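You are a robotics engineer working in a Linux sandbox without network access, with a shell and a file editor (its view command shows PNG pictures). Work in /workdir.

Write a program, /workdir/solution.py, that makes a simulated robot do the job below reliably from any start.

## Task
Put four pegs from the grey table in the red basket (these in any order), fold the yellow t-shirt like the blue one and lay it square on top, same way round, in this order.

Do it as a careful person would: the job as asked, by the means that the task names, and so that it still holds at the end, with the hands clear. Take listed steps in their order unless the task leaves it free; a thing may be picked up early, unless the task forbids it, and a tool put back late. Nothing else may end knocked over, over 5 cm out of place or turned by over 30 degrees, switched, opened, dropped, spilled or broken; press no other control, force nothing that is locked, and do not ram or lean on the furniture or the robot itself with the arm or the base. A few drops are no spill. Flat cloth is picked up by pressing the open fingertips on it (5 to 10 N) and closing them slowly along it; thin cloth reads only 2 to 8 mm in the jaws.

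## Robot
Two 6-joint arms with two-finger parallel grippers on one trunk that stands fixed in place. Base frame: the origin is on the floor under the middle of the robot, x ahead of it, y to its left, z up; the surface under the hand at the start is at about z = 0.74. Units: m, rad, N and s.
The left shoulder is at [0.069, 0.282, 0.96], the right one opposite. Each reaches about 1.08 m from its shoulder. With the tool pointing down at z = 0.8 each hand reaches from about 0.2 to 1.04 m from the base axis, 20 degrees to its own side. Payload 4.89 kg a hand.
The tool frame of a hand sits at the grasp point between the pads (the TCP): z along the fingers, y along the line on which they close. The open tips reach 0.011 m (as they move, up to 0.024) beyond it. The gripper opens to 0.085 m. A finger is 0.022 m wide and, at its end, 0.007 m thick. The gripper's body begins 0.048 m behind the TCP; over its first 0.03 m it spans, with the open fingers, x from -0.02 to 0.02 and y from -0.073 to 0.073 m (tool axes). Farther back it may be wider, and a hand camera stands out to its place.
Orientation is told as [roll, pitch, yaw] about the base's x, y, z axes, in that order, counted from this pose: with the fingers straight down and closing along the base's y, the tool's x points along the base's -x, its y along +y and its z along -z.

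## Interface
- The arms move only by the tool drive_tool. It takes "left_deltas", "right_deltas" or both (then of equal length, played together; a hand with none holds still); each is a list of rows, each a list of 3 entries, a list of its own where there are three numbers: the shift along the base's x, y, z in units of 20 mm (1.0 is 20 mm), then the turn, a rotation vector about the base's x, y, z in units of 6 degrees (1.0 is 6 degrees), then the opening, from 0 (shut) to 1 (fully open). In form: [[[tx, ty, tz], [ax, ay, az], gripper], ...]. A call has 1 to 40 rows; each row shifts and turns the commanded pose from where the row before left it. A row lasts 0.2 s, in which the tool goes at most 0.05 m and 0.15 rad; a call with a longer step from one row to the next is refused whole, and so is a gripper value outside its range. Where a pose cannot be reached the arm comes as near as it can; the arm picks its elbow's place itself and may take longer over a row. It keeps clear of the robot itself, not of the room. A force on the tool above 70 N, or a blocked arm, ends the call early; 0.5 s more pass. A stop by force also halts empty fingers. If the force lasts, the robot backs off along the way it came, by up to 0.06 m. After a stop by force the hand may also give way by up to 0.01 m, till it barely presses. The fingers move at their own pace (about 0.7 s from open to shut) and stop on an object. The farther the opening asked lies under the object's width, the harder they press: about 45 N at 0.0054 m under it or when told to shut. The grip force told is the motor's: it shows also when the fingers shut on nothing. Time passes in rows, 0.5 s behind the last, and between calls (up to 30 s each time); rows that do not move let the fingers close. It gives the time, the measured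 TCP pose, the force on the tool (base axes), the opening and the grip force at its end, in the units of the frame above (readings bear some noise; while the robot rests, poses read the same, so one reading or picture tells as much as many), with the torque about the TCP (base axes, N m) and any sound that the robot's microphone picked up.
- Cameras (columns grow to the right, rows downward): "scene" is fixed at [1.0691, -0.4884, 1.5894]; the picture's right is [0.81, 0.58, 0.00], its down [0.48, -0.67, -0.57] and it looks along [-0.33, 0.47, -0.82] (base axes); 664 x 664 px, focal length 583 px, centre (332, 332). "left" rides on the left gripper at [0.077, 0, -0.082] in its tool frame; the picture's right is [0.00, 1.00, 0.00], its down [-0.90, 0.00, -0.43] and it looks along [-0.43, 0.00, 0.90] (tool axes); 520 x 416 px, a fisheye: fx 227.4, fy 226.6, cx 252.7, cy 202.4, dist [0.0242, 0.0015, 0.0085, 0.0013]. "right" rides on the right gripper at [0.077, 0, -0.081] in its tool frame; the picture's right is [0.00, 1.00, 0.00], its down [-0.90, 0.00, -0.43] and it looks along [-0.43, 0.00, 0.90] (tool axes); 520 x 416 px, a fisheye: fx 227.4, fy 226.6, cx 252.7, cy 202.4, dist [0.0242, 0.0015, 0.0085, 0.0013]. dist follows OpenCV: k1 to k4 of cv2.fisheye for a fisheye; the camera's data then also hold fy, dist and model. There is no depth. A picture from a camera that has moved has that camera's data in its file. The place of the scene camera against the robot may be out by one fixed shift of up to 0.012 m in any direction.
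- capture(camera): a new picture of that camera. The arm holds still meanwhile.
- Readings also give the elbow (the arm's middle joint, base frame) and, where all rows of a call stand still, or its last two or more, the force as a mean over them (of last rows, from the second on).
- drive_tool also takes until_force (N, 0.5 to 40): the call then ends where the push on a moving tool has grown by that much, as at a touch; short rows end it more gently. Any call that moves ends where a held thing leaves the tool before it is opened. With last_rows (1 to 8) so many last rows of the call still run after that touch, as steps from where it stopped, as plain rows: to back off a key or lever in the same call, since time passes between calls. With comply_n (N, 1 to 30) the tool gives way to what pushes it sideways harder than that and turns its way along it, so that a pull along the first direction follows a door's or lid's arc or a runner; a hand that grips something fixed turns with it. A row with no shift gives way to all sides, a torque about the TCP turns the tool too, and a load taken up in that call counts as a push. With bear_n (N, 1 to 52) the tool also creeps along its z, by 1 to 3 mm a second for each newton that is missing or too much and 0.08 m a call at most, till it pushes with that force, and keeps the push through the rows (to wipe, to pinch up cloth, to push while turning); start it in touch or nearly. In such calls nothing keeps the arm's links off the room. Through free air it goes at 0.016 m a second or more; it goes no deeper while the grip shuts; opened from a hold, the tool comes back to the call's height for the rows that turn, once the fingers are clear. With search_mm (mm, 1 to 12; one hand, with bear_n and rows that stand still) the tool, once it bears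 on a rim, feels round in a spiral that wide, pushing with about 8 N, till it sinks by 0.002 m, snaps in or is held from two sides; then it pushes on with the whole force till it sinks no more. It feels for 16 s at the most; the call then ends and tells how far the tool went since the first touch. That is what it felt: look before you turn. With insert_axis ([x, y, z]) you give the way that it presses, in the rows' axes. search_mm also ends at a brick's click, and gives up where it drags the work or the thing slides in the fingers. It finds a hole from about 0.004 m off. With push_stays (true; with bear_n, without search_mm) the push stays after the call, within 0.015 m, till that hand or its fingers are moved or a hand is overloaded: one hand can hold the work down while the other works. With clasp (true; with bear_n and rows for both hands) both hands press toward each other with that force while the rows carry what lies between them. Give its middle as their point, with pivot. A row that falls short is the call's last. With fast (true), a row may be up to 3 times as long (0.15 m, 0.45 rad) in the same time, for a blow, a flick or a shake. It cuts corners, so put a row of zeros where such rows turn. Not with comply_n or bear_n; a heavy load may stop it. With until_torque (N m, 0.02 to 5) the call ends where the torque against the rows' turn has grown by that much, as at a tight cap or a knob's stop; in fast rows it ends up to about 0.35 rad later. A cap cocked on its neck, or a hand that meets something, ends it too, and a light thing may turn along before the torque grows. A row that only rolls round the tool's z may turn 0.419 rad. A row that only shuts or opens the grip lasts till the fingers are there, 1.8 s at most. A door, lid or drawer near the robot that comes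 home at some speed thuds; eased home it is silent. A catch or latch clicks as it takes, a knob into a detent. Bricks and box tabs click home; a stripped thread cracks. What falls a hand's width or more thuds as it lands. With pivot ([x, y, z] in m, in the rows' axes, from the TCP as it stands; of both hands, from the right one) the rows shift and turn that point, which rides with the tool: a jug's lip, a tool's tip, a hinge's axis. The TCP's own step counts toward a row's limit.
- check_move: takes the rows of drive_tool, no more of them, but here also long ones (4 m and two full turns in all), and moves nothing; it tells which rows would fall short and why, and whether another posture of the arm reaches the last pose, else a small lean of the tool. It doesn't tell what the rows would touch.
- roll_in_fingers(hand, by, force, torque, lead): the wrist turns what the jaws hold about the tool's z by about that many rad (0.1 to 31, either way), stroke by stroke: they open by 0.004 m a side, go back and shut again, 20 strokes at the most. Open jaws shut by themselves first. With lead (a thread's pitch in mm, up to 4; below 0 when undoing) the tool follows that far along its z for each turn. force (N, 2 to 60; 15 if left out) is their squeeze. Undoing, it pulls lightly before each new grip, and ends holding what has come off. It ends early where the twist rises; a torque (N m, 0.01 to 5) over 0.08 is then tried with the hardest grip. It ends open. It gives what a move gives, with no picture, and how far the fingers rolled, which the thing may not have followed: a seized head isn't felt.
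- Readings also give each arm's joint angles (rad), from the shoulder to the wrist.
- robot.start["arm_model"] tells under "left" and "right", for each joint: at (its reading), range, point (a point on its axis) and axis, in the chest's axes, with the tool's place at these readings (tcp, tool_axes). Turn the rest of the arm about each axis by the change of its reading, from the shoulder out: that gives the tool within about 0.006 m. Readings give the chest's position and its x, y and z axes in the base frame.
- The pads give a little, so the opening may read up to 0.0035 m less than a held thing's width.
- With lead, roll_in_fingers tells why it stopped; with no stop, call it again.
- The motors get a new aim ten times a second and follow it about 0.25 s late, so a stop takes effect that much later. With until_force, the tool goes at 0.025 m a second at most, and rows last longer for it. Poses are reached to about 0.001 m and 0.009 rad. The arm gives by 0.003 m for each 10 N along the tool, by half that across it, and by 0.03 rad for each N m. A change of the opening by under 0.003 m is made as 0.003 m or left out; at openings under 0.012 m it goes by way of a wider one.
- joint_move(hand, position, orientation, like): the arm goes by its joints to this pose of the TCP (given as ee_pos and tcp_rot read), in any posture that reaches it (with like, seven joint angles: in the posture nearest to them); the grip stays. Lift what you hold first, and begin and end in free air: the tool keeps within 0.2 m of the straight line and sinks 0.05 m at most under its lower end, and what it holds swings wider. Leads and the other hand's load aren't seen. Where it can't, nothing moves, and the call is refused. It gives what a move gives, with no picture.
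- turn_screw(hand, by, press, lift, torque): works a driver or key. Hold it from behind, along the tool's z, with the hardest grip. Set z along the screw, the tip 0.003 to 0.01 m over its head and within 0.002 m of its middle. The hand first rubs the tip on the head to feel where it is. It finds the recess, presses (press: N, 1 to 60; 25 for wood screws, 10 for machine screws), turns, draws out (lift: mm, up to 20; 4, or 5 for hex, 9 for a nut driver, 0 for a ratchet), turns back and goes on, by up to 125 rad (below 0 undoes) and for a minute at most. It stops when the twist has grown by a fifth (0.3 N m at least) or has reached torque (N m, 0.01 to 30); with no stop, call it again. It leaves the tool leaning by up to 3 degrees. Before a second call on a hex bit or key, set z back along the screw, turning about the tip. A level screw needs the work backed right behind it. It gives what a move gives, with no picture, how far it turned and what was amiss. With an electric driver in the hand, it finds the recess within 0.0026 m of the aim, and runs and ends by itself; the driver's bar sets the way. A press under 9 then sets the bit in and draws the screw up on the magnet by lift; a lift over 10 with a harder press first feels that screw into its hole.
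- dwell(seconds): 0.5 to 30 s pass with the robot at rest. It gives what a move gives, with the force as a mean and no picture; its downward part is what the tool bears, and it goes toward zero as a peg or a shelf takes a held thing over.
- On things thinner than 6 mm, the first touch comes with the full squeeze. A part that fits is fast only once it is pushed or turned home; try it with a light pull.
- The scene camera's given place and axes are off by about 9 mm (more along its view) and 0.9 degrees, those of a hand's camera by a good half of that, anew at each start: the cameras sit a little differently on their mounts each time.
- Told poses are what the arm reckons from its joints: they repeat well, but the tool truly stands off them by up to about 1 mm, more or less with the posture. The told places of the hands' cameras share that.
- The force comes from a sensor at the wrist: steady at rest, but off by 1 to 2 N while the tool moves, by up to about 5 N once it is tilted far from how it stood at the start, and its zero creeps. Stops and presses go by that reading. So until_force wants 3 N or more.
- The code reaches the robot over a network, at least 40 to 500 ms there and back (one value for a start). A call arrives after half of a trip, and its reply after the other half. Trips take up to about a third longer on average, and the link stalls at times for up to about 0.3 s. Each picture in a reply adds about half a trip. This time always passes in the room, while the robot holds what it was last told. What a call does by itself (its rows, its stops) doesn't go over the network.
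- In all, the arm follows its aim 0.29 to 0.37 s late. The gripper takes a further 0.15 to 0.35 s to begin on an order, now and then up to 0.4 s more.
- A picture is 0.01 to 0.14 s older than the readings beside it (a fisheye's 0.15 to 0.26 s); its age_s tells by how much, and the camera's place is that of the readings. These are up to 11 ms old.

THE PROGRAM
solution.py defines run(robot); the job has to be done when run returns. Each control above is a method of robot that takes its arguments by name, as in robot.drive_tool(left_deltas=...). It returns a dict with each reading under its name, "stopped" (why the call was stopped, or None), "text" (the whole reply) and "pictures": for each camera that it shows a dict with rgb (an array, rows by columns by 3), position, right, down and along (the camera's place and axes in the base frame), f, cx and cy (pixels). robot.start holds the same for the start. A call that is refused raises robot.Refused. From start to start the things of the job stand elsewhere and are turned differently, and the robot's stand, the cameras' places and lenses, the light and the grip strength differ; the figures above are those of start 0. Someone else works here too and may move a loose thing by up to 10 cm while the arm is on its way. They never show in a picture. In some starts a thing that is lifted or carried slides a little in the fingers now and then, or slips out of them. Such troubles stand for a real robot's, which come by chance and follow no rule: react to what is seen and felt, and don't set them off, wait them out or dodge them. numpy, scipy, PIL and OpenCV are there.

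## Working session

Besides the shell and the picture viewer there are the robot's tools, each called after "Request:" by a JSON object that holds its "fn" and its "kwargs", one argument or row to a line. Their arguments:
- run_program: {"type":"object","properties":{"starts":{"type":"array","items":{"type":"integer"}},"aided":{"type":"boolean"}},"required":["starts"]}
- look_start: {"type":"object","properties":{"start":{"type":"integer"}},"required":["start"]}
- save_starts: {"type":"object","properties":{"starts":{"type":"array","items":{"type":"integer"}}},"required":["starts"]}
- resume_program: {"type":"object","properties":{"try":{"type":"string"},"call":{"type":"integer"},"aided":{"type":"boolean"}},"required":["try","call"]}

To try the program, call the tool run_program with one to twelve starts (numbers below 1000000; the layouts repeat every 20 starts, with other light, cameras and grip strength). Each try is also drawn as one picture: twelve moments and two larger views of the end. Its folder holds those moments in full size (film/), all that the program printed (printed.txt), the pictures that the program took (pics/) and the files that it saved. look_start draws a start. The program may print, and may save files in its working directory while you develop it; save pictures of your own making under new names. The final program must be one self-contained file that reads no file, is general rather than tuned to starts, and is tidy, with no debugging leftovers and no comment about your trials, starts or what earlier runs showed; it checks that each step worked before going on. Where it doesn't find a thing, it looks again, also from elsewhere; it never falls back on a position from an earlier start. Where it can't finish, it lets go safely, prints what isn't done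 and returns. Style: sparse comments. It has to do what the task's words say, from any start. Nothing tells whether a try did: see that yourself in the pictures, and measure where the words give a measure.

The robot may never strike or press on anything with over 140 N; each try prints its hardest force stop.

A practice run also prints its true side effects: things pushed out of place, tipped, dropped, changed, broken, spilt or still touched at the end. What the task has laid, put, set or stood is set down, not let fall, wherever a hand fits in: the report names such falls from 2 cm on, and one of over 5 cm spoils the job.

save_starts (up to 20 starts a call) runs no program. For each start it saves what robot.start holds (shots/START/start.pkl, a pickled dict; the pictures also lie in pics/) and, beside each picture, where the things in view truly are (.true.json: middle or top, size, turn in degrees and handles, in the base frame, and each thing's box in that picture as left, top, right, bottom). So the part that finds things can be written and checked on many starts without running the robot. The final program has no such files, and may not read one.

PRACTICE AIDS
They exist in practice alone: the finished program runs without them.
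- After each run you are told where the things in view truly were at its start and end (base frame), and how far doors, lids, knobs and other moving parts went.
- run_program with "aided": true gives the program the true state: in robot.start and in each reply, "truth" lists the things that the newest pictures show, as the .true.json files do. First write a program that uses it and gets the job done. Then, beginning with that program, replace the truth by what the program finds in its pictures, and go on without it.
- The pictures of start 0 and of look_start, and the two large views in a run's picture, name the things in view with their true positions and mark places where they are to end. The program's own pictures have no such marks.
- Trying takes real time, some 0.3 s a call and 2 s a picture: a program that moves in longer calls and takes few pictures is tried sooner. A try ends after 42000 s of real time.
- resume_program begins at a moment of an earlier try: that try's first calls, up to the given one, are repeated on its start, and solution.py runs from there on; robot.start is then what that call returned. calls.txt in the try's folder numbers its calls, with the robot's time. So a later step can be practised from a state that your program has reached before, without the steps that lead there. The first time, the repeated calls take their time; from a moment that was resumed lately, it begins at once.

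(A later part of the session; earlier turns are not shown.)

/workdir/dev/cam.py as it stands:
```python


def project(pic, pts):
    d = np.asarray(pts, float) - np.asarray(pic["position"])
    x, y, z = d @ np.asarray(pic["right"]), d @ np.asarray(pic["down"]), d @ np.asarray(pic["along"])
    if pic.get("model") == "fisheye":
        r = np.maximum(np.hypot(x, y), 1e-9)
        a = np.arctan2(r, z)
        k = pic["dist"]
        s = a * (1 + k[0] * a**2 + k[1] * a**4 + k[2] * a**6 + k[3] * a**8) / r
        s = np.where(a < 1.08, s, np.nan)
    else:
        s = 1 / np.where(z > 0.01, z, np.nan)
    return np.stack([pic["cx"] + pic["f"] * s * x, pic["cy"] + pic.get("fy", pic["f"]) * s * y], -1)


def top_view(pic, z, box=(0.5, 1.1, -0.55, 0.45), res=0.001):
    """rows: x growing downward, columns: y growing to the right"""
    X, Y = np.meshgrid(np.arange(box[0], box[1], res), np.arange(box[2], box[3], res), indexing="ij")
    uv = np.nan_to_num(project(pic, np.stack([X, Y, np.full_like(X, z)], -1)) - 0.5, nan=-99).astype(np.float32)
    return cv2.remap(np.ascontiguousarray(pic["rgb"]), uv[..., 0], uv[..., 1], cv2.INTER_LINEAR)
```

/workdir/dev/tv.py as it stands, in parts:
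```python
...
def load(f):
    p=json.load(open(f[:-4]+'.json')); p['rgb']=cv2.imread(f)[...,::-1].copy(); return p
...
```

```bash
cd /workdir; cat dev/e3.py; cat dev/mock.py; cat dev/multi.py dev/tv.py dev/mont.py
```

```text
def park(g):
    g.go({"left": ([0.76, 0.16, 0.95], ori(), 0.06), "right": ([0.76, -0.26, 0.95], ori(), 0.06)}, step=0.048)
    pics = g.snap("left", "right", "scene")
    g.say("parked")
    g.shirt()
    return pics


def truth(g, name):
    return [t for t in g.truth if t["name"] == name]


def side(g, s, m, roll, yc, half, w=0.032):
    far, near = ("left", "right") if s > 0 else ("right", "left")
    n = vec(0, s, 0)
    n2 = flat(s * 105)
    spec = {near: (vec(0.645, yc + s * (0.136 + m), 0), n, ori(0, 5)),
            far: (vec(0.868, yc + s * 0.205, 0) + n2 * m, n2, ori(s * 15, 0))}
    g.go({h: (vec(e[0], e[1], 0.87) - k * w / 2, R, w) for h, (e, k, R) in spec.items()}, step=0.048)
    tips = pinch(g, spec, w, lift=0.004)
    yf = yc + s * half
    ends = {h: vec(q[0], 2 * yf - q[1] + s * (0.007 if h == near else 0.012), T + (0.016 if h == near else 0.034)) for h, q in tips.items()}
    arc(g, tips, ends, {near: lean(ori(), n, roll), far: ori(-s * 15, 12)}, n=11)
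    release(g, HANDS, -n)


def halve(g, pics, na, ln, pitch, w):
    L, Rr = cloud(pics[0], 0.747), cloud(pics[1], 0.747)
    sel = lambda c, a, b: c[(c[:, 0] > a) & (c[:, 0] < b), 1]
    yl, yr = np.percentile(sel(L, 0.9, 0.94), 99.7), np.percentile(sel(Rr, 0.9, 0.94), 0.3)
    hl, hr = np.percentile(sel(L, 0.64, 0.68), 99.7), np.percentile(sel(Rr, 0.64, 0.68), 0.3)
    t = truth(g, "yellow t-shirt")[0]
    xs = t["neck"][0] - 0.013
    xh = (t["own_corners"][0][0] + t["own_corners"][1][0]) / 2 - 0.004
    print("strip", yl, yr, hl, hr, xs, xh)
    spec = {}
    for h, s, y in (("left", 1, yl), ("right", -1, yr)):
        n = flat(s * na)
        e = {30: vec(xs + 0.010, y - s * 0.010, 0), 59: vec(xs + 0.002, y, 0), 72: vec(xs - 0.009, y + s * 0.004, 0)}[na]
        spec[h] = (e, n, lean(ori(s * (na - 90)), flat(s * (na - 90)), ln))
    g.go({h: (vec(e[0], e[1], 0.87) - k * w / 2 - vec(0.03, 0, 0), R, w) for h, (e, k, R) in spec.items()}, step=0.048)
    tips = pinch(g, spec, w, thick=0.005, l0=4, l1=4)
    g.snap("left", "right")
    dy = (hl + hr - yl - yr) / 2
    ends = {h: vec(xh + 0.008 + xs - q[0], q[1] + dy, T + 0.03) for h, q in tips.items()}
    arc(g, tips, ends, {h: turn([0, 1, 0], -pitch) @ g.R[h] for h in HANDS}, n=16, rise=0.8)
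    g.say("halved")
    g.snap("left", "right", "scene")
    release(g, HANDS, vec(-1, 0, 0), w=0.028)


def carry(g, pics, w, l1, pitch, low):
    c = np.vstack([cloud(pics[0], 0.752), cloud(pics[1], 0.752)])
    yc = (np.percentile(c[:, 1], 1) + np.percentile(c[:, 1], 99)) / 2
    mid = c[abs(c[:, 1] - yc) < 0.03]
    xf = np.percentile(mid[:, 0], 99.3)
    blue = truth(g, "folded blue t-shirt")[0]["centre"]
    print("bundle", yc, xf)
    n = flat(0)
    if w is None:
        g.go({"left": ([0.70, 0.25, 0.9], lean(ori(), vec(0, -1, 0), 35), FULL), "right": ([xf - 0.085, yc, 0.82], ori(90), FULL)})
        g.go({"right": ([xf - 0.085, yc, 0.775],)})
        g.go({"right": ([xf - 0.085, yc, 0.75],)}, step=0.004, until_force=3)
        g.say("pressed")
        for a in (45, 0, -45, -90):
            g.go({"right": (None, ori(a))}, ang=0.14)
            g.say("turned")
            g.snap("scene", "left")
        g.go({"right": (g.p["right"] + 0.08 * Z,)})
        return
    g.go({"left": ([0.70, 0.25, 0.9], lean(ori(), vec(0, -1, 0), 35), FULL), "right": ([xf - 0.02, yc, 0.87], ori(90), w)})
    q = pinch(g, {"right": (vec(xf + 0.005, yc, 0), n, ori(90))}, w, thick=0.010, l0=7, l1=l1, lift=0.012)["right"]
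    g.snap("right", "left")
    W = lambda x, y, z, R: (vec(x, y, z) - tip(0) * R[:, 2], R, 0.0)
    g.go({"right": [W(q[0] - 0.02, yc, 0.84, ori(90)), W(q[0] - 0.06, yc, 0.91, ori(90)), W(q[0] - 0.06, yc, 0.965, ori(90))]}, step=0.03)
    g.say("hanging")
    g.snap("right", "left", "scene")
    x0, y0 = blue[0] - 0.089, blue[1]
    g.go({"right": [W(0.82, (yc + y0) / 2, 0.965, ori(0)), W(x0 + 0.225, y0, 0.965, ori(-90))],
          "left": [([0.70, 0.1, 0.9],), ([0.72, -0.05, 0.86], lean(ori(), vec(0, -1, 0), 55))]}, step=0.03, ang=0.14)
    g.snap("left", "scene")
    P = lambda a: lean(ori(-90), n, a)
    g.go({"right": [W(x0 + 0.21, y0, 0.92, P(0)), W(x0 + 0.15, y0, 0.92 - low, P(pitch * 0.3))]}, step=0.025)
    g.snap("left", "scene")
    g.go({"right": [W(x0 + 0.07, y0, 0.86 - low / 2, P(pitch * 0.8))]}, step=0.025)
    g.snap("left", "scene")
    g.go({"right": [W(x0 + 0.035, y0, 0.82, P(pitch)), W(x0 + 0.028, y0, 0.795, P(pitch))]}, step=0.02)
    g.say("laid")
    g.snap("right", "left", "scene")
    release(g, ["right"], -n, w=0.04)
    g.go({"right": ([0.72, y0, 0.92], ori(), FULL)})
    g.snap("right", "left")


VAR = {0.6166: ((59, 18, 30, 0.034), (0.045, 22, 40, 0.0)),
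       0.5852: ((30, 27, 30, 0.034), (0.06, 22, 40, 0.0)),
       0.6243: ((30, 27, 50, 0.028), (0.045, 7, 30, 0.03)),
       0.5792: ((72, 20, 30, 0.030), (0.06, 7, 50, 0.03)),
       0.5345: ((59, 18, 45, 0.028), (None, 0, 0, 0)),
       0.5155: ((30, 27, 40, 0.040), (0.08, 22, 50, 0.02))}


def run(robot):
    g = Rig(robot)
    H, C = VAR[round(g.p["left"][0], 4)]
    print(H, C)
    side(g, 1, 0.001, 45, -0.05, 0.083)
    g.go({"left": ([0.76, 0.12, 0.88], ori(), None), "right": ([0.74, -0.24, 0.88], ori(), None)}, step=0.048)
    g.snap("scene")
    g.shirt()
    yc = truth(g, "yellow t-shirt")[0]["own_corners"][0][1] + 0.135
    side(g, -1, 0.001, 45, yc, 0.083)
    halve(g, park(g), *H)
    carry(g, park(g), *C)
    park(g)
import sys, pickle, numpy as np
from scipy.spatial.transform import Rotation as Rot
DOWN=np.diag([-1.,1,-1]); Z=np.array([0,0,1.])
def links(h,p,R):
    s=1 if h=='left' else -1
    b=np.array([0.06,0.42*s,0.96]); z=R[:,2]; P5=p-0.242*z
    v=(P5-b)[:2]; rho=np.sqrt(v@v-0.134**2); a=np.arctan2(v[1],v[0])+s*np.arctan2(0.134,rho)
    u=np.array([np.cos(a),np.sin(a),0]); n=np.cross(Z,u)
    z5=np.cross(z,n); z5/=np.linalg.norm(z5)
    P4i=P5-0.1*z5; P4=P4i+s*0.127*n
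    r=(P4-b)@u; dz=P4[2]-0.96; D=np.hypot(r,dz)
    al=np.arctan2(dz,r)+np.arccos(np.clip((0.425**2+D*D-0.392**2)/(2*0.425*D),-1,1))
    E=b+0.425*(np.cos(al)*u+np.sin(al)*Z)
    x,y=R[:,0],R[:,1]
    caps={'upper':(b-s*.138*n,E-s*.138*n,.055),'elbow':(E-s*.138*n,E,.06),'fore':(E,P4,.042),'w1':(P4+s*.01*n,P4i-s*.02*n,.042),'w2':(P4i-.02*z5,P5,.042),'w3':(P5-.02*z,p-.11*z,.042),
      'fing':(p-.09*z,p+.01*z,.014),'link':(p-.07*z+.035*y,p-.07*z-.035*y,.02),'cam':(p-.085*z+.077*x,p-.11*z+.04*x,.02),'box':(p-.11*z-.045*x,p-.13*z-.045*x,.025)}
    return D,caps
def segd(a,b,c,d):
    t=np.linspace(0,1,12)[:,None]; P=a+t*(b-a); e=d-c
    s=np.clip((P-c)@e/(e@e),0,1)[:,None]; return np.linalg.norm(P-c-s*e,axis=1).min()
def clear(A,B): return min((segd(a[0],a[1],b[0],b[1])-a[2]-b[2],i,j) for i,a in A.items() for j,b in B.items())
class Mock:
    class Refused(Exception): pass
    def __init__(s,n):
        s.start=pickle.load(open(f'/workdir/shots/{n}/start.pkl','rb')); s.r=dict(s.start)
        import json; s.truth=json.load(open(f'/workdir/shots/{n}/pics/000_scene.true.json'))['things']; s.start['truth']=s.truth
        s.p={h:np.array(s.r[h+'_ee_pos']) for h in('left','right')}; s.R={h:DOWN.copy() for h in s.p}; s.n=0
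    def drive_tool(s,left_deltas=None,right_deltas=None,**k):
        rows={'left':left_deltas,'right':right_deltas}; n=len(left_deltas or right_deltas); assert 1<=n<=40
        mx={h:0 for h in rows}; cl=(9,); low=(9,)
        r=dict(s.r)
        for i in range(n):
            C={}
            for h in rows:
                if rows[h]:
                    t,w,g=rows[h][i]; t=np.array(t)*.02; w=np.radians(np.array(w)*6)
                    assert np.linalg.norm(t)<=.05 and np.linalg.norm(w)<=.15,(t,w)
                    s.p[h]=s.p[h]+t; s.R[h]=Rot.from_rotvec(w).as_matrix()@s.R[h]; r[h+'_finger_gap']=max(g*.085,.004)
                D,C[h]=links(h,s.p[h],s.R[h]); mx[h]=max(mx[h],D)
                for nm in('cam','link','box','w1','w2','w3'):
                    c=C[h][nm]; q=min(c[:2],key=lambda q:q[2])
                    if q[0]>0.56: low=min(low,(q[2]-c[2]-.74,h,nm))
            cl=min(cl,clear(C['left'],C['right']))
        for h in rows:
            r[h+'_ee_pos']=list(s.p[h]); r[h+'_tcp_rot']=list(Rot.from_matrix(s.R[h]@DOWN).as_euler('xyz')); r[h+'_ft_force']=[0,0,6. if s.p[h][2]<0.772 else 0]
        r['clock']=round(r['clock']+n*.2+.7,1); r['stopped']=None; s.r=r; s.n+=1
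        flag='!!' if max(mx.values())>.812 or cl[0]<.015 or low[0]<.005 else '  '
        if flag=='!!' or '-v' in sys.argv: print(f"{flag} call {s.n} t={r['clock']} n={n} reach L{mx['left']:.3f} R{mx['right']:.3f} clear {cl[0]:.3f} {cl[1:]} low {low[0]:.3f} {low[1:]}")
        return r
    def capture(s,camera): s.n+=1; return {'pictures':{camera:s.start['pictures'][camera]},'truth':s.truth}
    def check_move(s,**k): return {'text':'ok'}
    def dwell(s,seconds): return s.r
if __name__=='__main__':
    ns={}; exec(open('/workdir/solution.py').read(),ns); m=Mock(int(sys.argv[1])); ns['run'](m); print('clock',m.r['clock'])
# multi.py runprefix starts(comma) H item... ; item = index into the run's picture list (1-based, negative ok)[:t = top view around box][:crop]
import sys,glob,os
argv=sys.argv; sys.argv=['x']
exec(open('/workdir/dev/tv.py').read().split("if __name__")[0])
H=int(argv[3]); rows=[]
for s in argv[2].split(','):
    d=f'/workdir/runs/{argv[1]}_start{s}'
    fs=[f for f in sorted(glob.glob(d+'/pics/*.png')) if not os.path.basename(f).startswith('000')]
    row=[]
    for it in argv[4:]:
        a=it.split(':'); i=int(a[0])
        try: f=fs[i-1 if i>0 else i]
        except IndexError: continue
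        p=load(f); im=p['rgb']
        if len(a)>1 and a[1]=='t':
            z,*box=eval(a[2]); res=(box[1]-box[0])/H; im=grid(top_view(p,z,box,res),box,res)
        elif len(a)>1 and a[1]=='c':
            x,y,z,r=eval(a[2]); u=project(p,[[x,y,z]])[0]; k=int(p['f']*r/np.linalg.norm(np.array([x,y,z])-p['position']))
            im=cv2.getRectSubPix(im,(2*k,2*k),tuple(map(float,u)))
        elif len(a)>1:
            x0,y0,x1,y1=eval(a[1]); im=im[y0:y1,x0:x1]
        im=cv2.resize(im,(int(im.shape[1]*H/im.shape[0]),H),interpolation=cv2.INTER_CUBIC if im.shape[0]<H else cv2.INTER_AREA)
        cv2.putText(im,f's{s} '+os.path.basename(f)[:-4],(3,H-6),0,0.45,(0,255,0)); row.append(im)
    rows.append(np.hstack(row))
per=int(os.environ.get('PER',1))
rows=[np.hstack(rows[i:i+per]) for i in range(0,len(rows),per)]
W=max(r.shape[1] for r in rows)
cv2.imwrite('/workdir/pics/a.png',np.vstack([np.pad(r,((0,0),(0,W-r.shape[1]),(0,0))) for r in rows])[...,::-1])
import sys,glob,json,os
exec(open('/workdir/dev/lib.py').read()); exec(open('/workdir/dev/cam.py').read())
def load(f):
    p=json.load(open(f[:-4]+'.json')); p['rgb']=cv2.imread(f)[...,::-1].copy(); return p
def grid(im,box,res):
    im=im.copy()
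    for x in np.arange(np.ceil(box[0]*20)/20,box[1],0.05):
        r=int(round((x-box[0])/res)); 
        for y in np.arange(np.ceil(box[2]*20)/20,box[3],0.05):
            c=int(round((y-box[2])/res)); cv2.drawMarker(im,(c,r),(255,0,0),cv2.MARKER_CROSS,7)
        cv2.putText(im,f'{x:.2f}',(0,r+4),0,0.4,(0,255,255))
    for y in np.arange(np.ceil(box[2]*20)/20,box[3],0.05):
        cv2.putText(im,f'{y:.2f}',(int((y-box[2])/res)-16,10),0,0.4,(0,255,255))
    return im
if __name__=='__main__':
    # tv.py run z x0,x1,y0,y1 res cols names...
    d=sorted(glob.glob(f'/workdir/runs/{sys.argv[1]}*'))[-1]; z=float(sys.argv[2]); box=eval(sys.argv[3]); res=float(sys.argv[4]); cols=int(sys.argv[5])
    ims=[]
    for n in sys.argv[6:]:
        for f in sorted(glob.glob(f'{d}/pics/{n}.png')):
            im=grid(top_view(load(f),z,box,res),box,res); cv2.putText(im,os.path.basename(f)[:-4],(40,28),0,0.5,(0,255,0)); ims.append(im)
    while len(ims)%cols: ims.append(ims[0]*0)
    cv2.imwrite('/workdir/pics/a.png',np.vstack([np.hstack(ims[i:i+cols]) for i in range(0,len(ims),cols)])[...,::-1])
import sys,glob,os
from PIL import Image,ImageDraw
# usage: mont.py rundir cols height name1 name2 ...   (name: glob in pics, optional :x0,y0,x1,y1)
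d=sorted(glob.glob(f'/workdir/runs/{sys.argv[1]}*'))[-1]; cols=int(sys.argv[2]); H=int(sys.argv[3])
ims=[]
for a in sys.argv[4:] or ['*']:
    n,_,c=a.partition(':')
    for f in sorted(glob.glob(f'{d}/{n}.png' if '/' in n else f'{d}/pics/{n}.png')):
        if os.path.basename(f).startswith('000') and not n.startswith('000'): continue
        im=Image.open(f).convert('RGB')
        if c: im=im.crop(tuple(map(int,c.split(','))))
        im=im.resize((int(im.width*H/im.height),H),Image.LANCZOS)
        ImageDraw.Draw(im).text((3,3),os.path.basename(f)[:-4],fill=(0,255,0))
        ims.append(im)
rows=[ims[i:i+cols] for i in range(0,len(ims),cols)]
W=Image.new('RGB',(max(sum(i.width for i in r) for r in rows),H*len(rows)))
for k,r in enumerate(rows):
    x=0
    for i in r: W.paste(i,(x,k*H)); x+=i.width
W.save('/workdir/pics/a.png'); print(W.size)
```

```bash
cd /workdir; cat shots/0/pics/000_scene.true.json | python3 -c "
import json,sys
d=json.load(sys.stdin)
for k,v in d.items():
    if k!='things': print(k,v)
for t in d['things']: print(t)"; cat shots/0/pics/000_left.json; ls runs/005_start15 runs/005_start15/pics; cat runs/005_start15/printed.txt | tail -50
```

```text
time_s 0.0
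{'name': 'peg', 'centre': [0.907, 0.222, 0.748], 'size': [0.084, 0.011, 0.016], 'yaw': -26.0, 'tilt': 0, 'foot_top_z': [0.74, 0.756], 'box': [464, 275, 498, 310]}
{'name': 'basket', 'top': [0.725, 0.27, 0.744], 'size': [0.124, 0.094], 'yaw': -86.0}
{'name': 'peg', 'centre': [0.895, -0.428, 0.748], 'size': [0.084, 0.011, 0.016], 'yaw': 24.0, 'tilt': 0, 'foot_top_z': [0.74, 0.756], 'box': [223, 587, 286, 603]}
{'name': 'peg', 'centre': [0.946, -0.297, 0.748], 'size': [0.084, 0.011, 0.016], 'yaw': 27.0, 'tilt': 0, 'foot_top_z': [0.74, 0.756], 'box': [311, 528, 370, 543]}
{'name': 'peg', 'centre': [0.842, 0.296, 0.748], 'size': [0.084, 0.011, 0.016], 'yaw': 11.0, 'tilt': 0, 'foot_top_z': [0.74, 0.756], 'box': [446, 245, 490, 262]}
{'name': 'yellow t-shirt', 'centre': [0.814, -0.05, 0.742], 'corners': [[0.901, 0.159, 0.743], [0.632, 0.084, 0.745], [0.631, -0.185, 0.742], [0.901, -0.259, 0.743]], 'top_z': 0.748, 'own_corners': [[0.631, -0.185, 0.742], [0.632, 0.084, 0.745], [0.901, 0.159, 0.743], [0.901, -0.259, 0.743]], 'lies_open': 1.0, 'neck': [0.974, -0.05, 0.742], 'box': [226, 275, 463, 500]}
{'name': 'red basket', 'centre': [0.725, 0.27, 0.765], 'size': [0.14, 0.11, 0.05], 'yaw': -86.0, 'tilt': 0, 'foot_top_z': [0.74, 0.79], 'box': [372, 192, 451, 265]}
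{'name': 'folded blue t-shirt', 'centre': [0.718, -0.367, 0.77], 'size': [0.163, 0.178, 0.02], 'yaw': -89.0, 'tilt': 0, 'foot_top_z': [0.76, 0.78], 'box': [115, 423, 254, 556]}
{'name': 'peg jaw', 'centre': [0.843, 0.308, 0.748], 'moves': 'turns', 'axis': [0.0, 0.0, 1.0], 'pivot': [0.844, 0.302, 0.748], 'now': -0.0, 'shut_open': [0.0, 17.0], 'box': [449, 239, 491, 256]}
{'name': 'folded green t-shirt', 'centre': [0.727, -0.375, 0.75], 'size': [0.163, 0.178, 0.02], 'yaw': -91.0, 'tilt': 0, 'foot_top_z': [0.738, 0.762], 'box': [119, 475, 256, 566]}
{'name': 'peg jaw', 'centre': [0.915, 0.231, 0.748], 'moves': 'turns', 'axis': [0.0, 0.0, 1.0], 'pivot': [0.912, 0.226, 0.748], 'now': -0.0, 'shut_open': [0.0, 17.0], 'box': [472, 272, 500, 309]}
{'name': 'peg jaw', 'centre': [0.893, -0.416, 0.748], 'moves': 'turns', 'axis': [0.0, 0.0, 1.0], 'pivot': [0.895, -0.421, 0.748], 'now': -0.0, 'shut_open': [0.0, 17.0], 'box': [227, 575, 287, 599]}
{'name': 'peg jaw', 'centre': [0.943, -0.285, 0.748], 'moves': 'turns', 'axis': [0.0, 0.0, 1.0], 'pivot': [0.946, -0.29, 0.748], 'now': -0.0, 'shut_open': [0.0, 17.0], 'box': [313, 519, 371, 535]}
{"position": [0.6334, 0.3275, 1.0618], "right": [0.0007, 1.0, 0.0016], "down": [0.903, -0.0013, 0.4295], "along": [0.4295, 0.0012, -0.903], "f": 227.4, "cx": 252.7, "cy": 202.4, "fy": 226.6, "dist": [0.0242, 0.0015, 0.0085, 0.0013], "model": "fisheye", "age_s": 0.217}runs/005_start15:
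calls.txt
film
film.png
pics
printed.txt
solution.py

runs/005_start15/pics:
000_left.json
000_left.png
000_right.json
000_right.png
000_scene.json
000_scene.png
012_scene.json
012_scene.png
024_left.json
024_left.png
025_right.json
025_right.png
026_scene.json
026_scene.png
035_left.json
035_left.png
036_right.json
036_right.png
038_left.json
038_left.png
040_right.json
040_right.png
041_scene.json
041_scene.png
045_left.json
045_left.png
046_right.json
046_right.png
047_scene.json
047_scene.png
056_right.json
056_right.png
057_left.json
057_left.png
059_right.json
059_right.png
060_left.json
060_left.png
061_scene.json
061_scene.png
064_left.json
064_left.png
065_scene.json
065_scene.png
067_left.json
067_left.png
068_scene.json
068_scene.png
070_left.json
070_left.png
071_scene.json
071_scene.png
073_right.json
073_right.png
074_left.json
074_left.png
075_scene.json
075_scene.png
079_right.json
079_right.png
080_left.json
080_left.png
082_left.json
082_left.png
083_right.json
083_right.png
084_scene.json
084_scene.png
(30, 27, 30, 0.034) (0.06, 22, 40, 0.0)
   6.3 [33s] pressing: l p[0.8712 0.1421 0.7645] gap 0.0315 F[0.1 0.3 2.2] g0.3 r p[0.6431 0.0728 0.7658] gap 0.0321 F[-0.6 -0.8  3.1] g0.1
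   7.5 [61s] pressing: l p[0.8714 0.1422 0.7646] gap 0.0321 F[-0.4 -0.1  5.9] g0.3 r p[0.6427 0.0737 0.7656] gap 0.0327 F[0.2 0.6 7.6] g1.0
   inner z {'right': np.float64(0.0004), 'left': np.float64(-0.0)}
  15.2 [323s] pinched: l p[0.8755 0.129  0.7651] gap 0.0036 F[-0.3  0.7  3.5] g3.8 r p[0.6434 0.0585 0.7664] gap 0.0039 F[0.9 1.1 2.2] g4.1
     shirt {'centre': [0.81, -0.071, 0.744], 'top_z': 0.762, 'own_corners': [[0.63, -0.179, 0.742], [0.631, 0.002, 0.755], [0.879, -0.104, 0.753], [0.9, -0.254, 0.743]], 'lies_open': 0.79, 'neck': [0.971, -0.044, 0.742]}
  30.5 [510s] pressing: l p[ 0.6425 -0.167   0.7653] gap 0.0309 F[-0.9 -0.1  1.4] g0.1 r p[ 0.8715 -0.2369  0.7664] gap 0.0324 F[-1.3 -0.5  5.8] g0.6
  32.5 [561s] pressing: l p[ 0.6429 -0.1672  0.7651] gap 0.0309 F[-2.3 -0.2  6.2] g0.3 r p[ 0.8721 -0.2365  0.7642] gap 0.0327 F[ 0.  -0.8  8.1] g1.1
   inner z {'left': np.float64(-0.0002), 'right': np.float64(0.0011)}
  40.3 [755s] pinched: l p[ 0.6439 -0.153   0.7664] gap 0.0048 F[-0.4 -1.2  2.9] g5.4 r p[ 0.8751 -0.2237  0.7656] gap 0.0048 F[ 0.1 -1.1  4.2] g7.7
  48.8 [1002s] parked: l p[0.7598 0.16   0.9507] gap 0.0603 F[-0.3 -0.7 -0.7] g0.1 r p[ 0.7597 -0.2599  0.9499] gap 0.0597 F[ 0.6 -0.1 -0.5] g0.1
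     shirt {'centre': [0.808, -0.051, 0.747], 'top_z': 0.765, 'own_corners': [[0.629, -0.095, 0.757], [0.63, 0.001, 0.755], [0.878, -0.108, 0.752], [0.882, -0.003, 0.765]], 'lies_open': 0.55, 'neck': [0.97, -0.049, 0.742]}
strip 0.01200000000000001 -0.10599999999999998 0.040000000000000036 -0.12799999999999997 0.957 0.6255
  56.2 [1049s] pressing: l p[0.9488 0.0029 0.7683] gap 0.0345 F[0.3 0.  1.1] g0.0 r p[ 0.9486 -0.0971  0.7686] gap 0.0345 F[1.  0.3 5.1] g0.1
  57.3 [1094s] pressing: l p[0.9487 0.003  0.7676] gap 0.0345 F[ 0.3 -0.5  2.9] g0.3 r p[ 0.9489 -0.097   0.7686] gap 0.0345 F[0.7 0.  7.3] g0.1
  58.7 [1152s] pressing: l p[0.9483 0.0033 0.7675] gap 0.0345 F[ 0.6 -0.2  4.6] g0.6 r p[ 0.9481 -0.0974  0.7682] gap 0.0348 F[1.9 0.8 9.9] g0.2
   inner z {'left': np.float64(0.001), 'right': np.float64(0.0026)}
  67.1 [1489s] pinched: l p[ 0.9345 -0.0038  0.7714] gap 0.0033 F[ 0.1 -0.5  0. ] g27.7 r p[ 0.9349 -0.0908  0.7723] gap 0.0036 F[0.8 0.4 1.6] g3.1
  72.1 [1624s] halved: l p[ 6.378e-01 -4.000e-04  7.873e-01] gap 0.0027 F[-0.1 -0.9  1.6] g28.2 r p[ 0.6366 -0.0876  0.7869] gap 0.0036 F[1.9 0.6 2.4] g3.3
  79.5 [1764s] parked: l p[0.7609 0.1594 0.9492] gap 0.0603 F[ 0.  -0.4 -0.4] g0.0 r p[ 0.7604 -0.2608  0.9489] gap 0.0600 F[ 0.7  0.1 -0.6] g0.1
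     shirt {'centre': [0.693, -0.045, 0.752], 'top_z': 0.773, 'own_corners': [[0.637, -0.097, 0.749], [0.633, 0.006, 0.75], [0.685, -0.098, 0.761], [0.663, 0.004, 0.753]], 'lies_open': 0.31, 'neck': [0.593, -0.048, 0.74]}
bundle -0.03799999999999998 0.775
  87.2 [1811s] pressing: l p[0.6991 0.2501 0.9011] gap 0.0837 F[ 0.5 -0.7 -0.1] g0.1 r p[ 0.7515 -0.0379  0.7645] gap 0.0603 F[ 0.3 -0.1  1.6] g0.6
  88.5 [1857s] pressing: l p[0.6991 0.2501 0.9011] gap 0.0837 F[ 0.7 -0.6  0.1] g0.1 r p[ 0.752  -0.0381  0.7632] gap 0.0603 F[-0.4 -0.3  3.2] g0.7
  89.6 [1896s] pressing: l p[0.699  0.2501 0.9012] gap 0.0837 F[ 0.7 -0.3 -0.1] g0.0 r p[ 0.7528 -0.0382  0.7627] gap 0.0609 F[-1.6  0.   6.3] g1.6
   inner z {'right': np.float64(0.0063)}
  93.7 [2057s] pinched: l p[0.6991 0.2501 0.901 ] gap 0.0837 F[ 0.6 -0.6  0.1] g0.0 r p[ 0.7303 -0.0386  0.777 ] gap 0.0084 F[-0.2 -1.  -0.3] g18.6
  97.1 [2197s] hanging: l p[0.6991 0.25   0.9011] gap 0.0837 F[ 0.7 -0.8 -0.2] g0.0 r p[ 0.6618 -0.037   0.9893] gap 0.0084 F[ 0.  -0.1 -0.6] g18.3
 112.1 [2618s] laid: l p[ 0.7204 -0.0497  0.8593] gap 0.0837 F[ 1.5 -0.5  0.1] g0.1 r p[ 0.6412 -0.3665  0.8132] gap 0.0075 F[2.3 0.8 0.4] g16.3
 123.2 [2749s] parked: l p[0.76   0.1608 0.95  ] gap 0.0603 F[-0.2 -0.7  0. ] g0.1 r p[ 0.76   -0.2602  0.9502] gap 0.0600 F[ 0.2 -0.1 -0.1] g0.1
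     shirt {'centre': [0.692, -0.362, 0.796], 'top_z': 0.817, 'own_corners': [[0.754, -0.33, 0.785], [0.747, -0.406, 0.79], [0.703, -0.309, 0.806], [0.719, -0.409, 0.793]], 'lies_open': 0.27, 'neck': [0.784, -0.366, 0.782]}
```

View /workdir/start0/pics/000_scene.png

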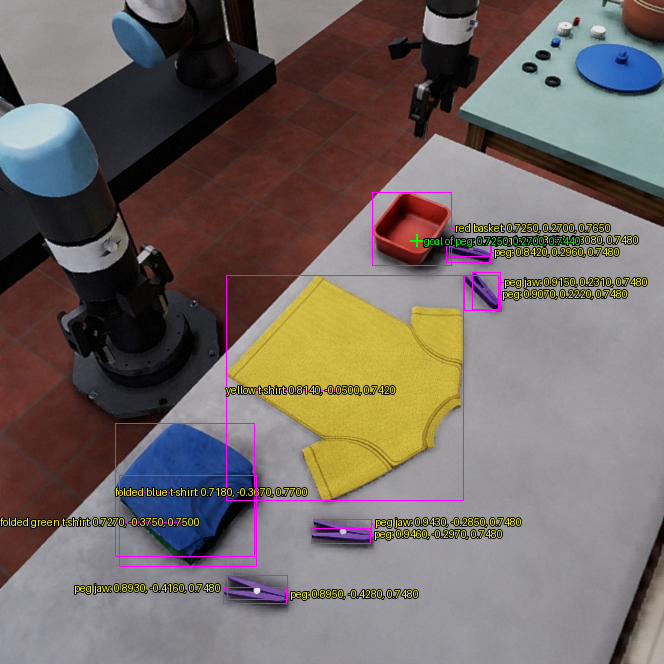

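```bash
cd /workdir; python3 dev/mont.py 005_start15 3 400 '024_left' '025_right' '045_left' '046_right' '079_right' '083_right'
```

```text
(1500, 800)
```

View /workdir/pics/a.png

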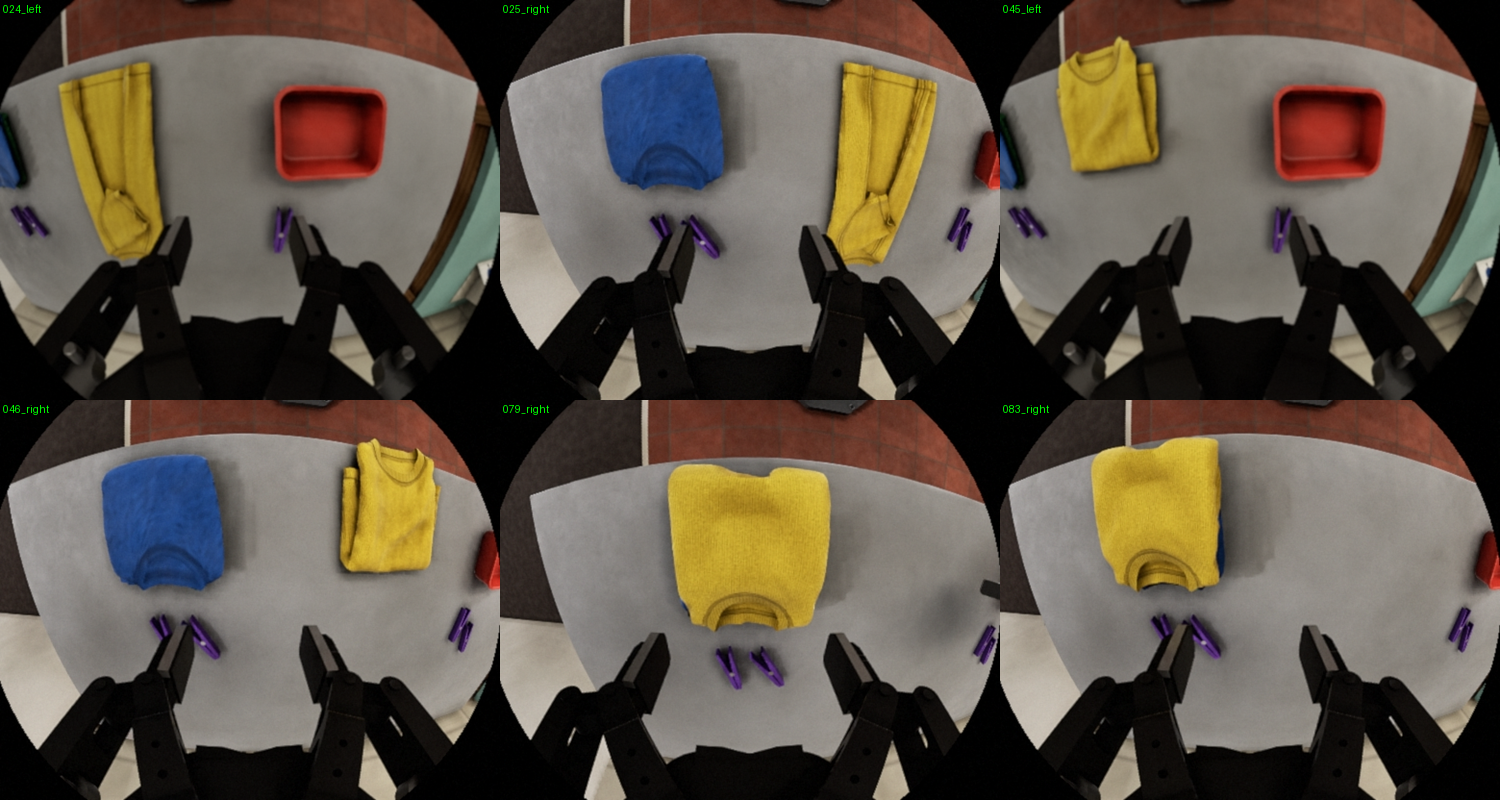

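```bash
cd /workdir; cat > dev/stat.py <<'E'
import pickle,json,numpy as np,cv2
exec(open('dev/lib.py').read()); exec(open('dev/cam.py').read())
tiles=[]
for s in range(20):
    st=pickle.load(open(f'shots/{s}/start.pkl','rb')); th=json.load(open(f'shots/{s}/pics/000_scene.true.json'))['things']
    pj=[t['pivot'][:2] for t in th if t['name']=='peg jaw']; pg=[t for t in th if t['name']=='peg']
    out=[]
    for p in pj:
        q=min(pg,key=lambda t:np.hypot(*(np.array(t['centre'][:2])-p)))
        out.append((round(p[0],2),round(p[1],2),int(q['yaw'])))
    row=[]
    for c in ('left','right'):
        pic=st['pictures'][c]
        def col(P):
            uv=project(pic,[P])[0]
            if not np.all(np.isfinite(uv)) or not(3<uv[0]<517 and 3<uv[1]<413): return None
            u,v=uv.astype(int); return tuple(int(a) for a in np.median(pic['rgb'][v-2:v+3,u-2:u+3].reshape(-1,3),0))
        row.append((col([0.66,0.14,0.74]) if c=='left' else col([0.66,-0.23,0.74]),col([0.7,-0.05,0.745]),col([0.725,0.27,0.745]) if c=='left' else col([0.70,-0.37,0.78])))
    print(s,sorted(out,key=lambda a:a[1]),row if s%3==0 else '')
    tiles.append(cv2.resize(st['pictures']['left']['rgb'],(312,250)))
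cv2.imwrite('pics/a.png',np.vstack([np.hstack(tiles[i:i+5]) for i in range(0,20,5)])[...,::-1])
E
python3 dev/stat.py; python3 -c "
import pickle
s=pickle.load(open('/workdir/shots/0/start.pkl','rb'))
print(s.keys()); print(s['arm_model']['left']); print(s['pictures']['scene'].keys())"
```

```text
0 [(0.9, -0.42, 24), (0.95, -0.29, 27), (0.91, 0.23, -26), (0.84, 0.3, 11)] [((165, 157, 156), (204, 178, 72), (195, 66, 56)), ((190, 188, 195), (255, 230, 93), (38, 77, 155))]
1 [(0.91, -0.42, 0), (0.97, -0.3, 37), (0.92, 0.33, 12)] 
2 [(0.74, 0.15, -3), (0.97, 0.26, -3)] 
3 [(0.88, 0.23, -8), (0.87, 0.28, 19)] [((157, 146, 140), (223, 187, 64), (200, 50, 36)), ((161, 152, 145), (222, 187, 56), (35, 67, 125))]
4 [(0.97, -0.42, -29), (0.98, -0.34, 6), (0.88, 0.21, -10), (0.93, 0.32, -3)] 
5 [(0.9, -0.4, 32), (0.76, -0.24, 23), (0.75, 0.16, -12)] 
6 [(0.94, -0.3, 48), (0.9, 0.22, -43), (0.85, 0.32, 28)] [((187, 179, 170), (254, 222, 80), (231, 67, 50)), ((157, 148, 138), (225, 191, 61), (44, 79, 137))]
7 [(0.96, -0.42, -39), (0.76, -0.22, 44), (0.96, 0.22, -11), (0.92, 0.31, -2)] 
8 [(0.96, -0.33, -14), (0.9, 0.22, -3), (0.87, 0.28, -21)] 
9 [(0.78, 0.17, -9), (0.93, 0.22, 30)] [((193, 195, 201), (233, 215, 88), (224, 84, 74)), ((168, 173, 180), (215, 202, 83), (44, 92, 172))]
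10 [(0.97, -0.41, 16), (0.94, -0.35, 4), (0.88, 0.33, 24)] 
11 [] 
12 [(0.92, -0.42, 4), (0.96, -0.34, -17), (0.96, 0.24, 11), (0.85, 0.27, 4)] [((203, 196, 189), (255, 238, 87), (227, 67, 52)), ((164, 161, 157), (216, 193, 69), (39, 76, 140))]
13 [(0.78, 0.16, -26), (0.92, 0.29, 2)] 
14 [(0.92, -0.42, -29), (0.9, -0.28, -6), (0.78, 0.11, 0), (0.89, 0.3, 46)] 
15 [(0.9, -0.39, 15), (0.9, -0.33, 32), (0.9, 0.22, -4), (0.94, 0.28, 17)] [((133, 128, 118), (193, 163, 50), (173, 42, 29)), ((150, 145, 139), (206, 171, 49), (39, 76, 138))]
16 [(0.89, -0.42, 7), (0.92, -0.32, 48), (0.88, 0.23, -15), (0.85, 0.29, 7)] 
17 [(0.95, -0.32, 15), (0.85, 0.23, 10), (0.9, 0.31, -2)] 
18 [(0.9, -0.42, -38), (0.95, -0.33, 49), (0.88, 0.2, -6), (0.88, 0.23, -8)] [((198, 193, 193), (237, 215, 97), (221, 76, 62)), ((195, 199, 202), (254, 255, 113), (53, 101, 186))]
19 [(0.76, 0.14, -42), (0.89, 0.33, -6)] 
dict_keys(['stopped', 'text', 'clock', 'left_ee_pos', 'left_tcp_rot', 'left_ft_force', 'left_wrist_torque', 'left_finger_gap', 'left_grasp_force', 'left_joint angles', 'left_elbow', 'right_ee_pos', 'right_tcp_rot', 'right_ft_force', 'right_wrist_torque', 'right_finger_gap', 'right_grasp_force', 'right_joint angles', 'right_elbow', 'chest position', 'chest axes', 'pictures', 'arm_model'])
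{'at': [-0.06423, 0.41399, 0.0, 1.48388, 1.89822, 1.57045, -0.0644], 'range': [[-2.96706, 2.96706], [-1.65806, 1.95477], [0.0, 0.0], [0.03491, 2.86234], [-1.15192, 4.76475], [-2.96706, 2.96706], [-3.05433, 3.05433]], 'point': [[0.06, 0.42, 0.0], [0.0689, 0.2823, 0.0], [0.0689, 0.2823, 0.0], [0.2311, 0.424, 0.3891], [0.6015, 0.4478, 0.2631], [0.6097, 0.321, 0.2631], [0.7095, 0.3274, 0.1632]], 'axis': [[0.0, 0.0, -1.0], [-0.0641, 0.9979, 0.0], [0.0, 0.0, 0.0], [-0.0641, 0.9979, 0.0], [0.0641, -0.9979, 0.0], [0.9979, 0.0641, 0.0003], [-0.0004, 0.0003, 1.0]], 'slides': [False, False, False, False, False, False, False], 'tcp': [0.7095, 0.3274, 0.0211], 'tool_axes': [[-1.0, 0.0003, -0.0004], [0.0003, 1.0, -0.0003], [0.0004, -0.0003, -1.0]]}
dict_keys(['position', 'right', 'down', 'along', 'f', 'cx', 'cy', 'age_s', 'rgb'])
```

View /workdir/pics/a.png

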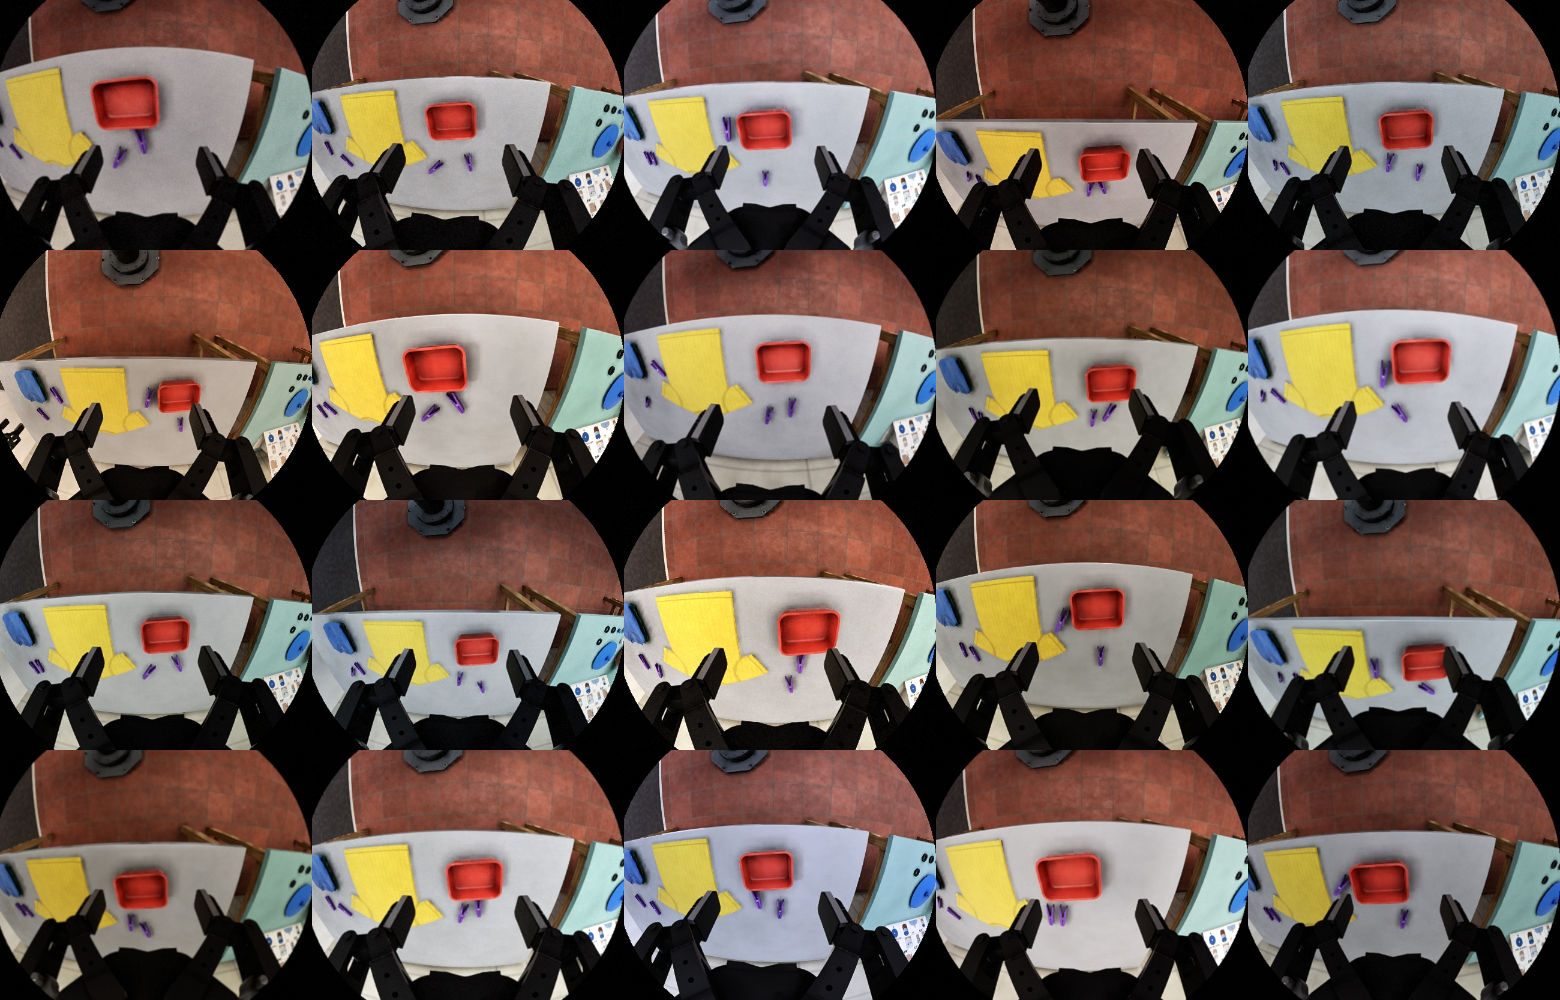

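```bash
cd /workdir; sed -n '/^def pinch/,$p' runs/004_start4/solution.py; cat runs/004_start4/printed.txt | cut -c1-260 | head -30
```

```text
def pinch(g, spec, w=0.032, press=7.0, z0=T + 0.001):
    """spec: hand -> (place of the outer finger, outward direction, orientation)"""
    start = {h: at_tip(vec(*(e - n * w / 2)[:2], z0), R, w) for h, (e, n, R) in spec.items()}
    g.go({h: (start[h] + 0.012 * Z, spec[h][2], w) for h in spec})
    g.say("over")
    f0 = {h: g.force(h)[2] for h in spec}
    aim = {h: start[h] - 0.001 * Z for h in spec}
    g.go({h: (aim[h],) for h in spec}, step=0.005)
    for _ in range(4):
        f = {h: g.force(h)[2] - f0[h] for h in spec}
        g.say("pressing")
        if all(abs(v - press) < 2.5 for v in f.values()):
            break
        for h in spec:
            aim[h][2] -= np.clip((press - f[h]) * 0.0003, -0.004, 0.004)
        g.go({h: (aim[h],) for h in spec})
    tr = {}
    gaps = list(np.linspace(w, 0, int(w / 0.004) + 1)[1:]) + [0, 0]
    for h, (e, n, R) in spec.items():
        tr[h] = [(aim[h] - n * (w - max(k, 0.004)) / 2 + Z * (low(R, max(k, 0.004)) - low(R, w) + 0.001 * (1 - k / w)), R, k) for k in gaps]
    g.play(tr)
    g.say("pinched")
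    return {h: g.p[h] + tip(0) * g.R[h][:, 2] for h in spec}


def arc(g, tips, ends, rots, n=12, rise=0.9):
    tr = {}
    for h in tips:
        a, b, R0 = tips[h], ends[h], g.R[h]
        w = Rot.from_matrix(rots[h] @ R0.T).as_rotvec()
        rho = np.linalg.norm((b - a)[:2]) / 2
        tr[h] = []
        for t in np.arange(1, n + 1) / n:
            R = Rot.from_rotvec(w * t).as_matrix() @ R0
            s = (1 - np.cos(np.pi * t)) / 2
            q = a + s * (b - a) + Z * rise * rho * np.sin(np.pi * t)
            tr[h].append((q - tip(0) * R[:, 2], R, 0.0))
    g.play(tr)


def release(g, hands, onward, w=0.022):
    g.go({h: (None, None, w) for h in hands}, n_min=1)
    g.go({h: [(g.p[h] + onward * 0.02 + Z * 0.008,), (g.p[h] + onward * 0.03 + Z * 0.07,)] for h in hands}, step=0.02)


def park(g):
    g.go({"left": ([0.72, 0.2, 0.97], ori(), None), "right": ([0.72, -0.3, 0.97], ori(), None)})


def side(g, s, m, roll, yc, half=0.079, w=0.032):
    far, near = ("left", "right") if s > 0 else ("right", "left")
    n = vec(0, s, 0)
    n2 = flat(s * 105)
    spec = {near: (vec(0.645, yc + s * (0.136 + m), 0), n, lean(ori(0, 5), -n, 5)),
            far: (vec(0.868, yc + s * 0.205, 0) + n2 * m, n2, lean(ori(s * 15, 0), -n2, 5))}
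    g.go({h: (vec(e[0], e[1], 0.84) - k * w / 2, R, w) for h, (e, k, R) in spec.items()})
    tips = pinch(g, spec, w)
    g.snap("left", "right")
    yf = yc + s * half
    ends = {h: vec(q[0], 2 * yf - q[1] + s * 0.007, T + 0.016) for h, q in tips.items()}
    arc(g, tips, ends, {near: lean(ori(), n, roll), far: ori(-s * 15, 15)}, n=12)
    g.say("folded")
    g.snap("left", "right", "scene")
    release(g, HANDS, -n)
    park(g)
    g.say("parked")
    g.snap("left", "right", "scene")
    g.shirt()


def run(robot):
    g = Rig(robot)
    v = 0 if abs(g.p["left"][0] - 0.6166) < 0.002 else 1
    m, roll = [(0.003, 45), (-0.006, 20)][v]
    side(g, 1, m, roll, -0.05)
    t = [t for t in g.truth if t["name"] == "yellow t-shirt"][0]
    yc = t["own_corners"][0][1] + 0.135
    side(g, -1, m, roll, yc)
   4.5 [11s] over: l p[0.8707 0.1441 0.7779] gap 0.0320 F[-0.2 -0.2  0.3] g0.2 r p[0.6433 0.0753 0.7789] gap 0.0320 F[ 0.1 -0.2  0.5] g0.0
   5.9 [27s] pressing: l p[0.8708 0.1443 0.7659] gap 0.0320 F[-0.4 -0.4  2.2] g0.1 r p[0.6433 0.0754 0.7664] gap 0.0320 F[ 0.9 -0.2  0.2] g0.0
   6.9 [48s] pressing: l p[0.8708 0.1442 0.7659] gap 0.0320 F[-1.1 -0.6  5.9] g0.3 r p[0.6432 0.0745 0.7657] gap 0.0325 F[-0.2  0.3  5.2] g0.6
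  14.6 [292s] pinched: l p[0.8756 0.1326 0.7661] gap 0.0027 F[-1.1  2.7  9. ] g10.3 r p[0.6428 0.0615 0.7663] gap 0.0040 F[1.7 2.1 7.3] g13.4
  18.3 [378s] folded: l p[ 0.8689 -0.0647  0.7745] gap 0.0027 F[-1.  -1.1  0.2] g10.3 r p[ 0.6448 -0.0123  0.7691] gap 0.0035 F[-0.4  0.1 -1.9] g12.7
  25.3 [469s] parked: l p[0.7192 0.2    0.9703] gap 0.0215 F[-0.6 -0.4 -0.1] g0.0 r p[ 0.7203 -0.3001  0.9701] gap 0.0215 F[ 0.8  0.1 -1.2] g0.0
     shirt {'centre': [0.809, -0.072, 0.744], 'top_z': 0.763, 'own_corners': [[0.63, -0.18, 0.742], [0.632, -0.024, 0.76], [0.892, -0.097, 0.752], [0.9, -0.252, 0.743]], 'lies_open': 0.77, 'neck': [0.969, -0.041, 0.742]}
  30.3 [489s] over: l p[ 0.6428 -0.1696  0.7788] gap 0.0307 F[-0.5 -0.4  0.6] g0.0 r p[ 0.8709 -0.2389  0.7786] gap 0.0312 F[-0.1 -0.3 -0.9] g0.1
  31.8 [508s] pressing: l p[ 0.6431 -0.1707  0.7666] gap 0.0312 F[-0.8 -0.1  2.5] g0.1 r p[ 0.8705 -0.2401  0.7652] gap 0.0312 F[-0.5 -0.6 -0.8] g0.0
  32.8 [529s] pressing: l p[ 0.6431 -0.1705  0.7665] gap 0.0312 F[-1.5 -1.1  6. ] g1.2 r p[ 0.8714 -0.2395  0.7649] gap 0.0315 F[-1.4 -1.6  4.3] g0.8
  35.7 [587s] pinched: l p[ 0.6435 -0.1564  0.7672] gap 0.0040 F[-0.4 -2.9  9.4] g12.8 r p[ 0.8749 -0.2262  0.7656] gap 0.0025 F[-0.6 -2.2  7.1] g21.0
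  39.5 [667s] folded: l p[ 0.6449 -0.0824  0.7686] gap 0.0040 F[ 2.  -0.2 -2.2] g12.9 r p[ 0.8689 -0.0322  0.7752] gap 0.0025 F[ 1.1 -0.5 -0.3] g21.0
  46.6 [753s] parked: l p[0.7203 0.2001 0.9707] gap 0.0220 F[-0.1  0.1 -0.5] g0.0 r p[ 0.7206 -0.2998  0.9701] gap 0.0225 F[ 0.2  0.7 -0.2] g0.0
     shirt {'centre': [0.808, -0.049, 0.747], 'top_z': 0.765, 'own_corners': [[0.63, -0.07, 0.756], [0.633, -0.016, 0.758], [0.889, -0.102, 0.747], [0.895, -0.013, 0.762]], 'lies_open': 0.53, 'neck': [0.967, -0.048, 0.742]}
```

```bash
cd /workdir; ls runs/004_start4/pics | grep png | tr '\n' ' '; PER=3 python3 dev/multi.py 005 1,3,4,5,10,15 380 '2:t:0.748,0.6,1.0,-0.17,0.07' '3:t:0.748,0.6,1.0,-0.17,0.07'
```

```text
000_left.png 000_right.png 000_scene.png 008_left.png 009_right.png 011_left.png 012_right.png 013_scene.png 018_left.png 019_right.png 020_scene.png 027_left.png 028_right.png 031_left.png 032_right.png 033_scene.png 038_left.png 039_right.png 040_scene.png 
```

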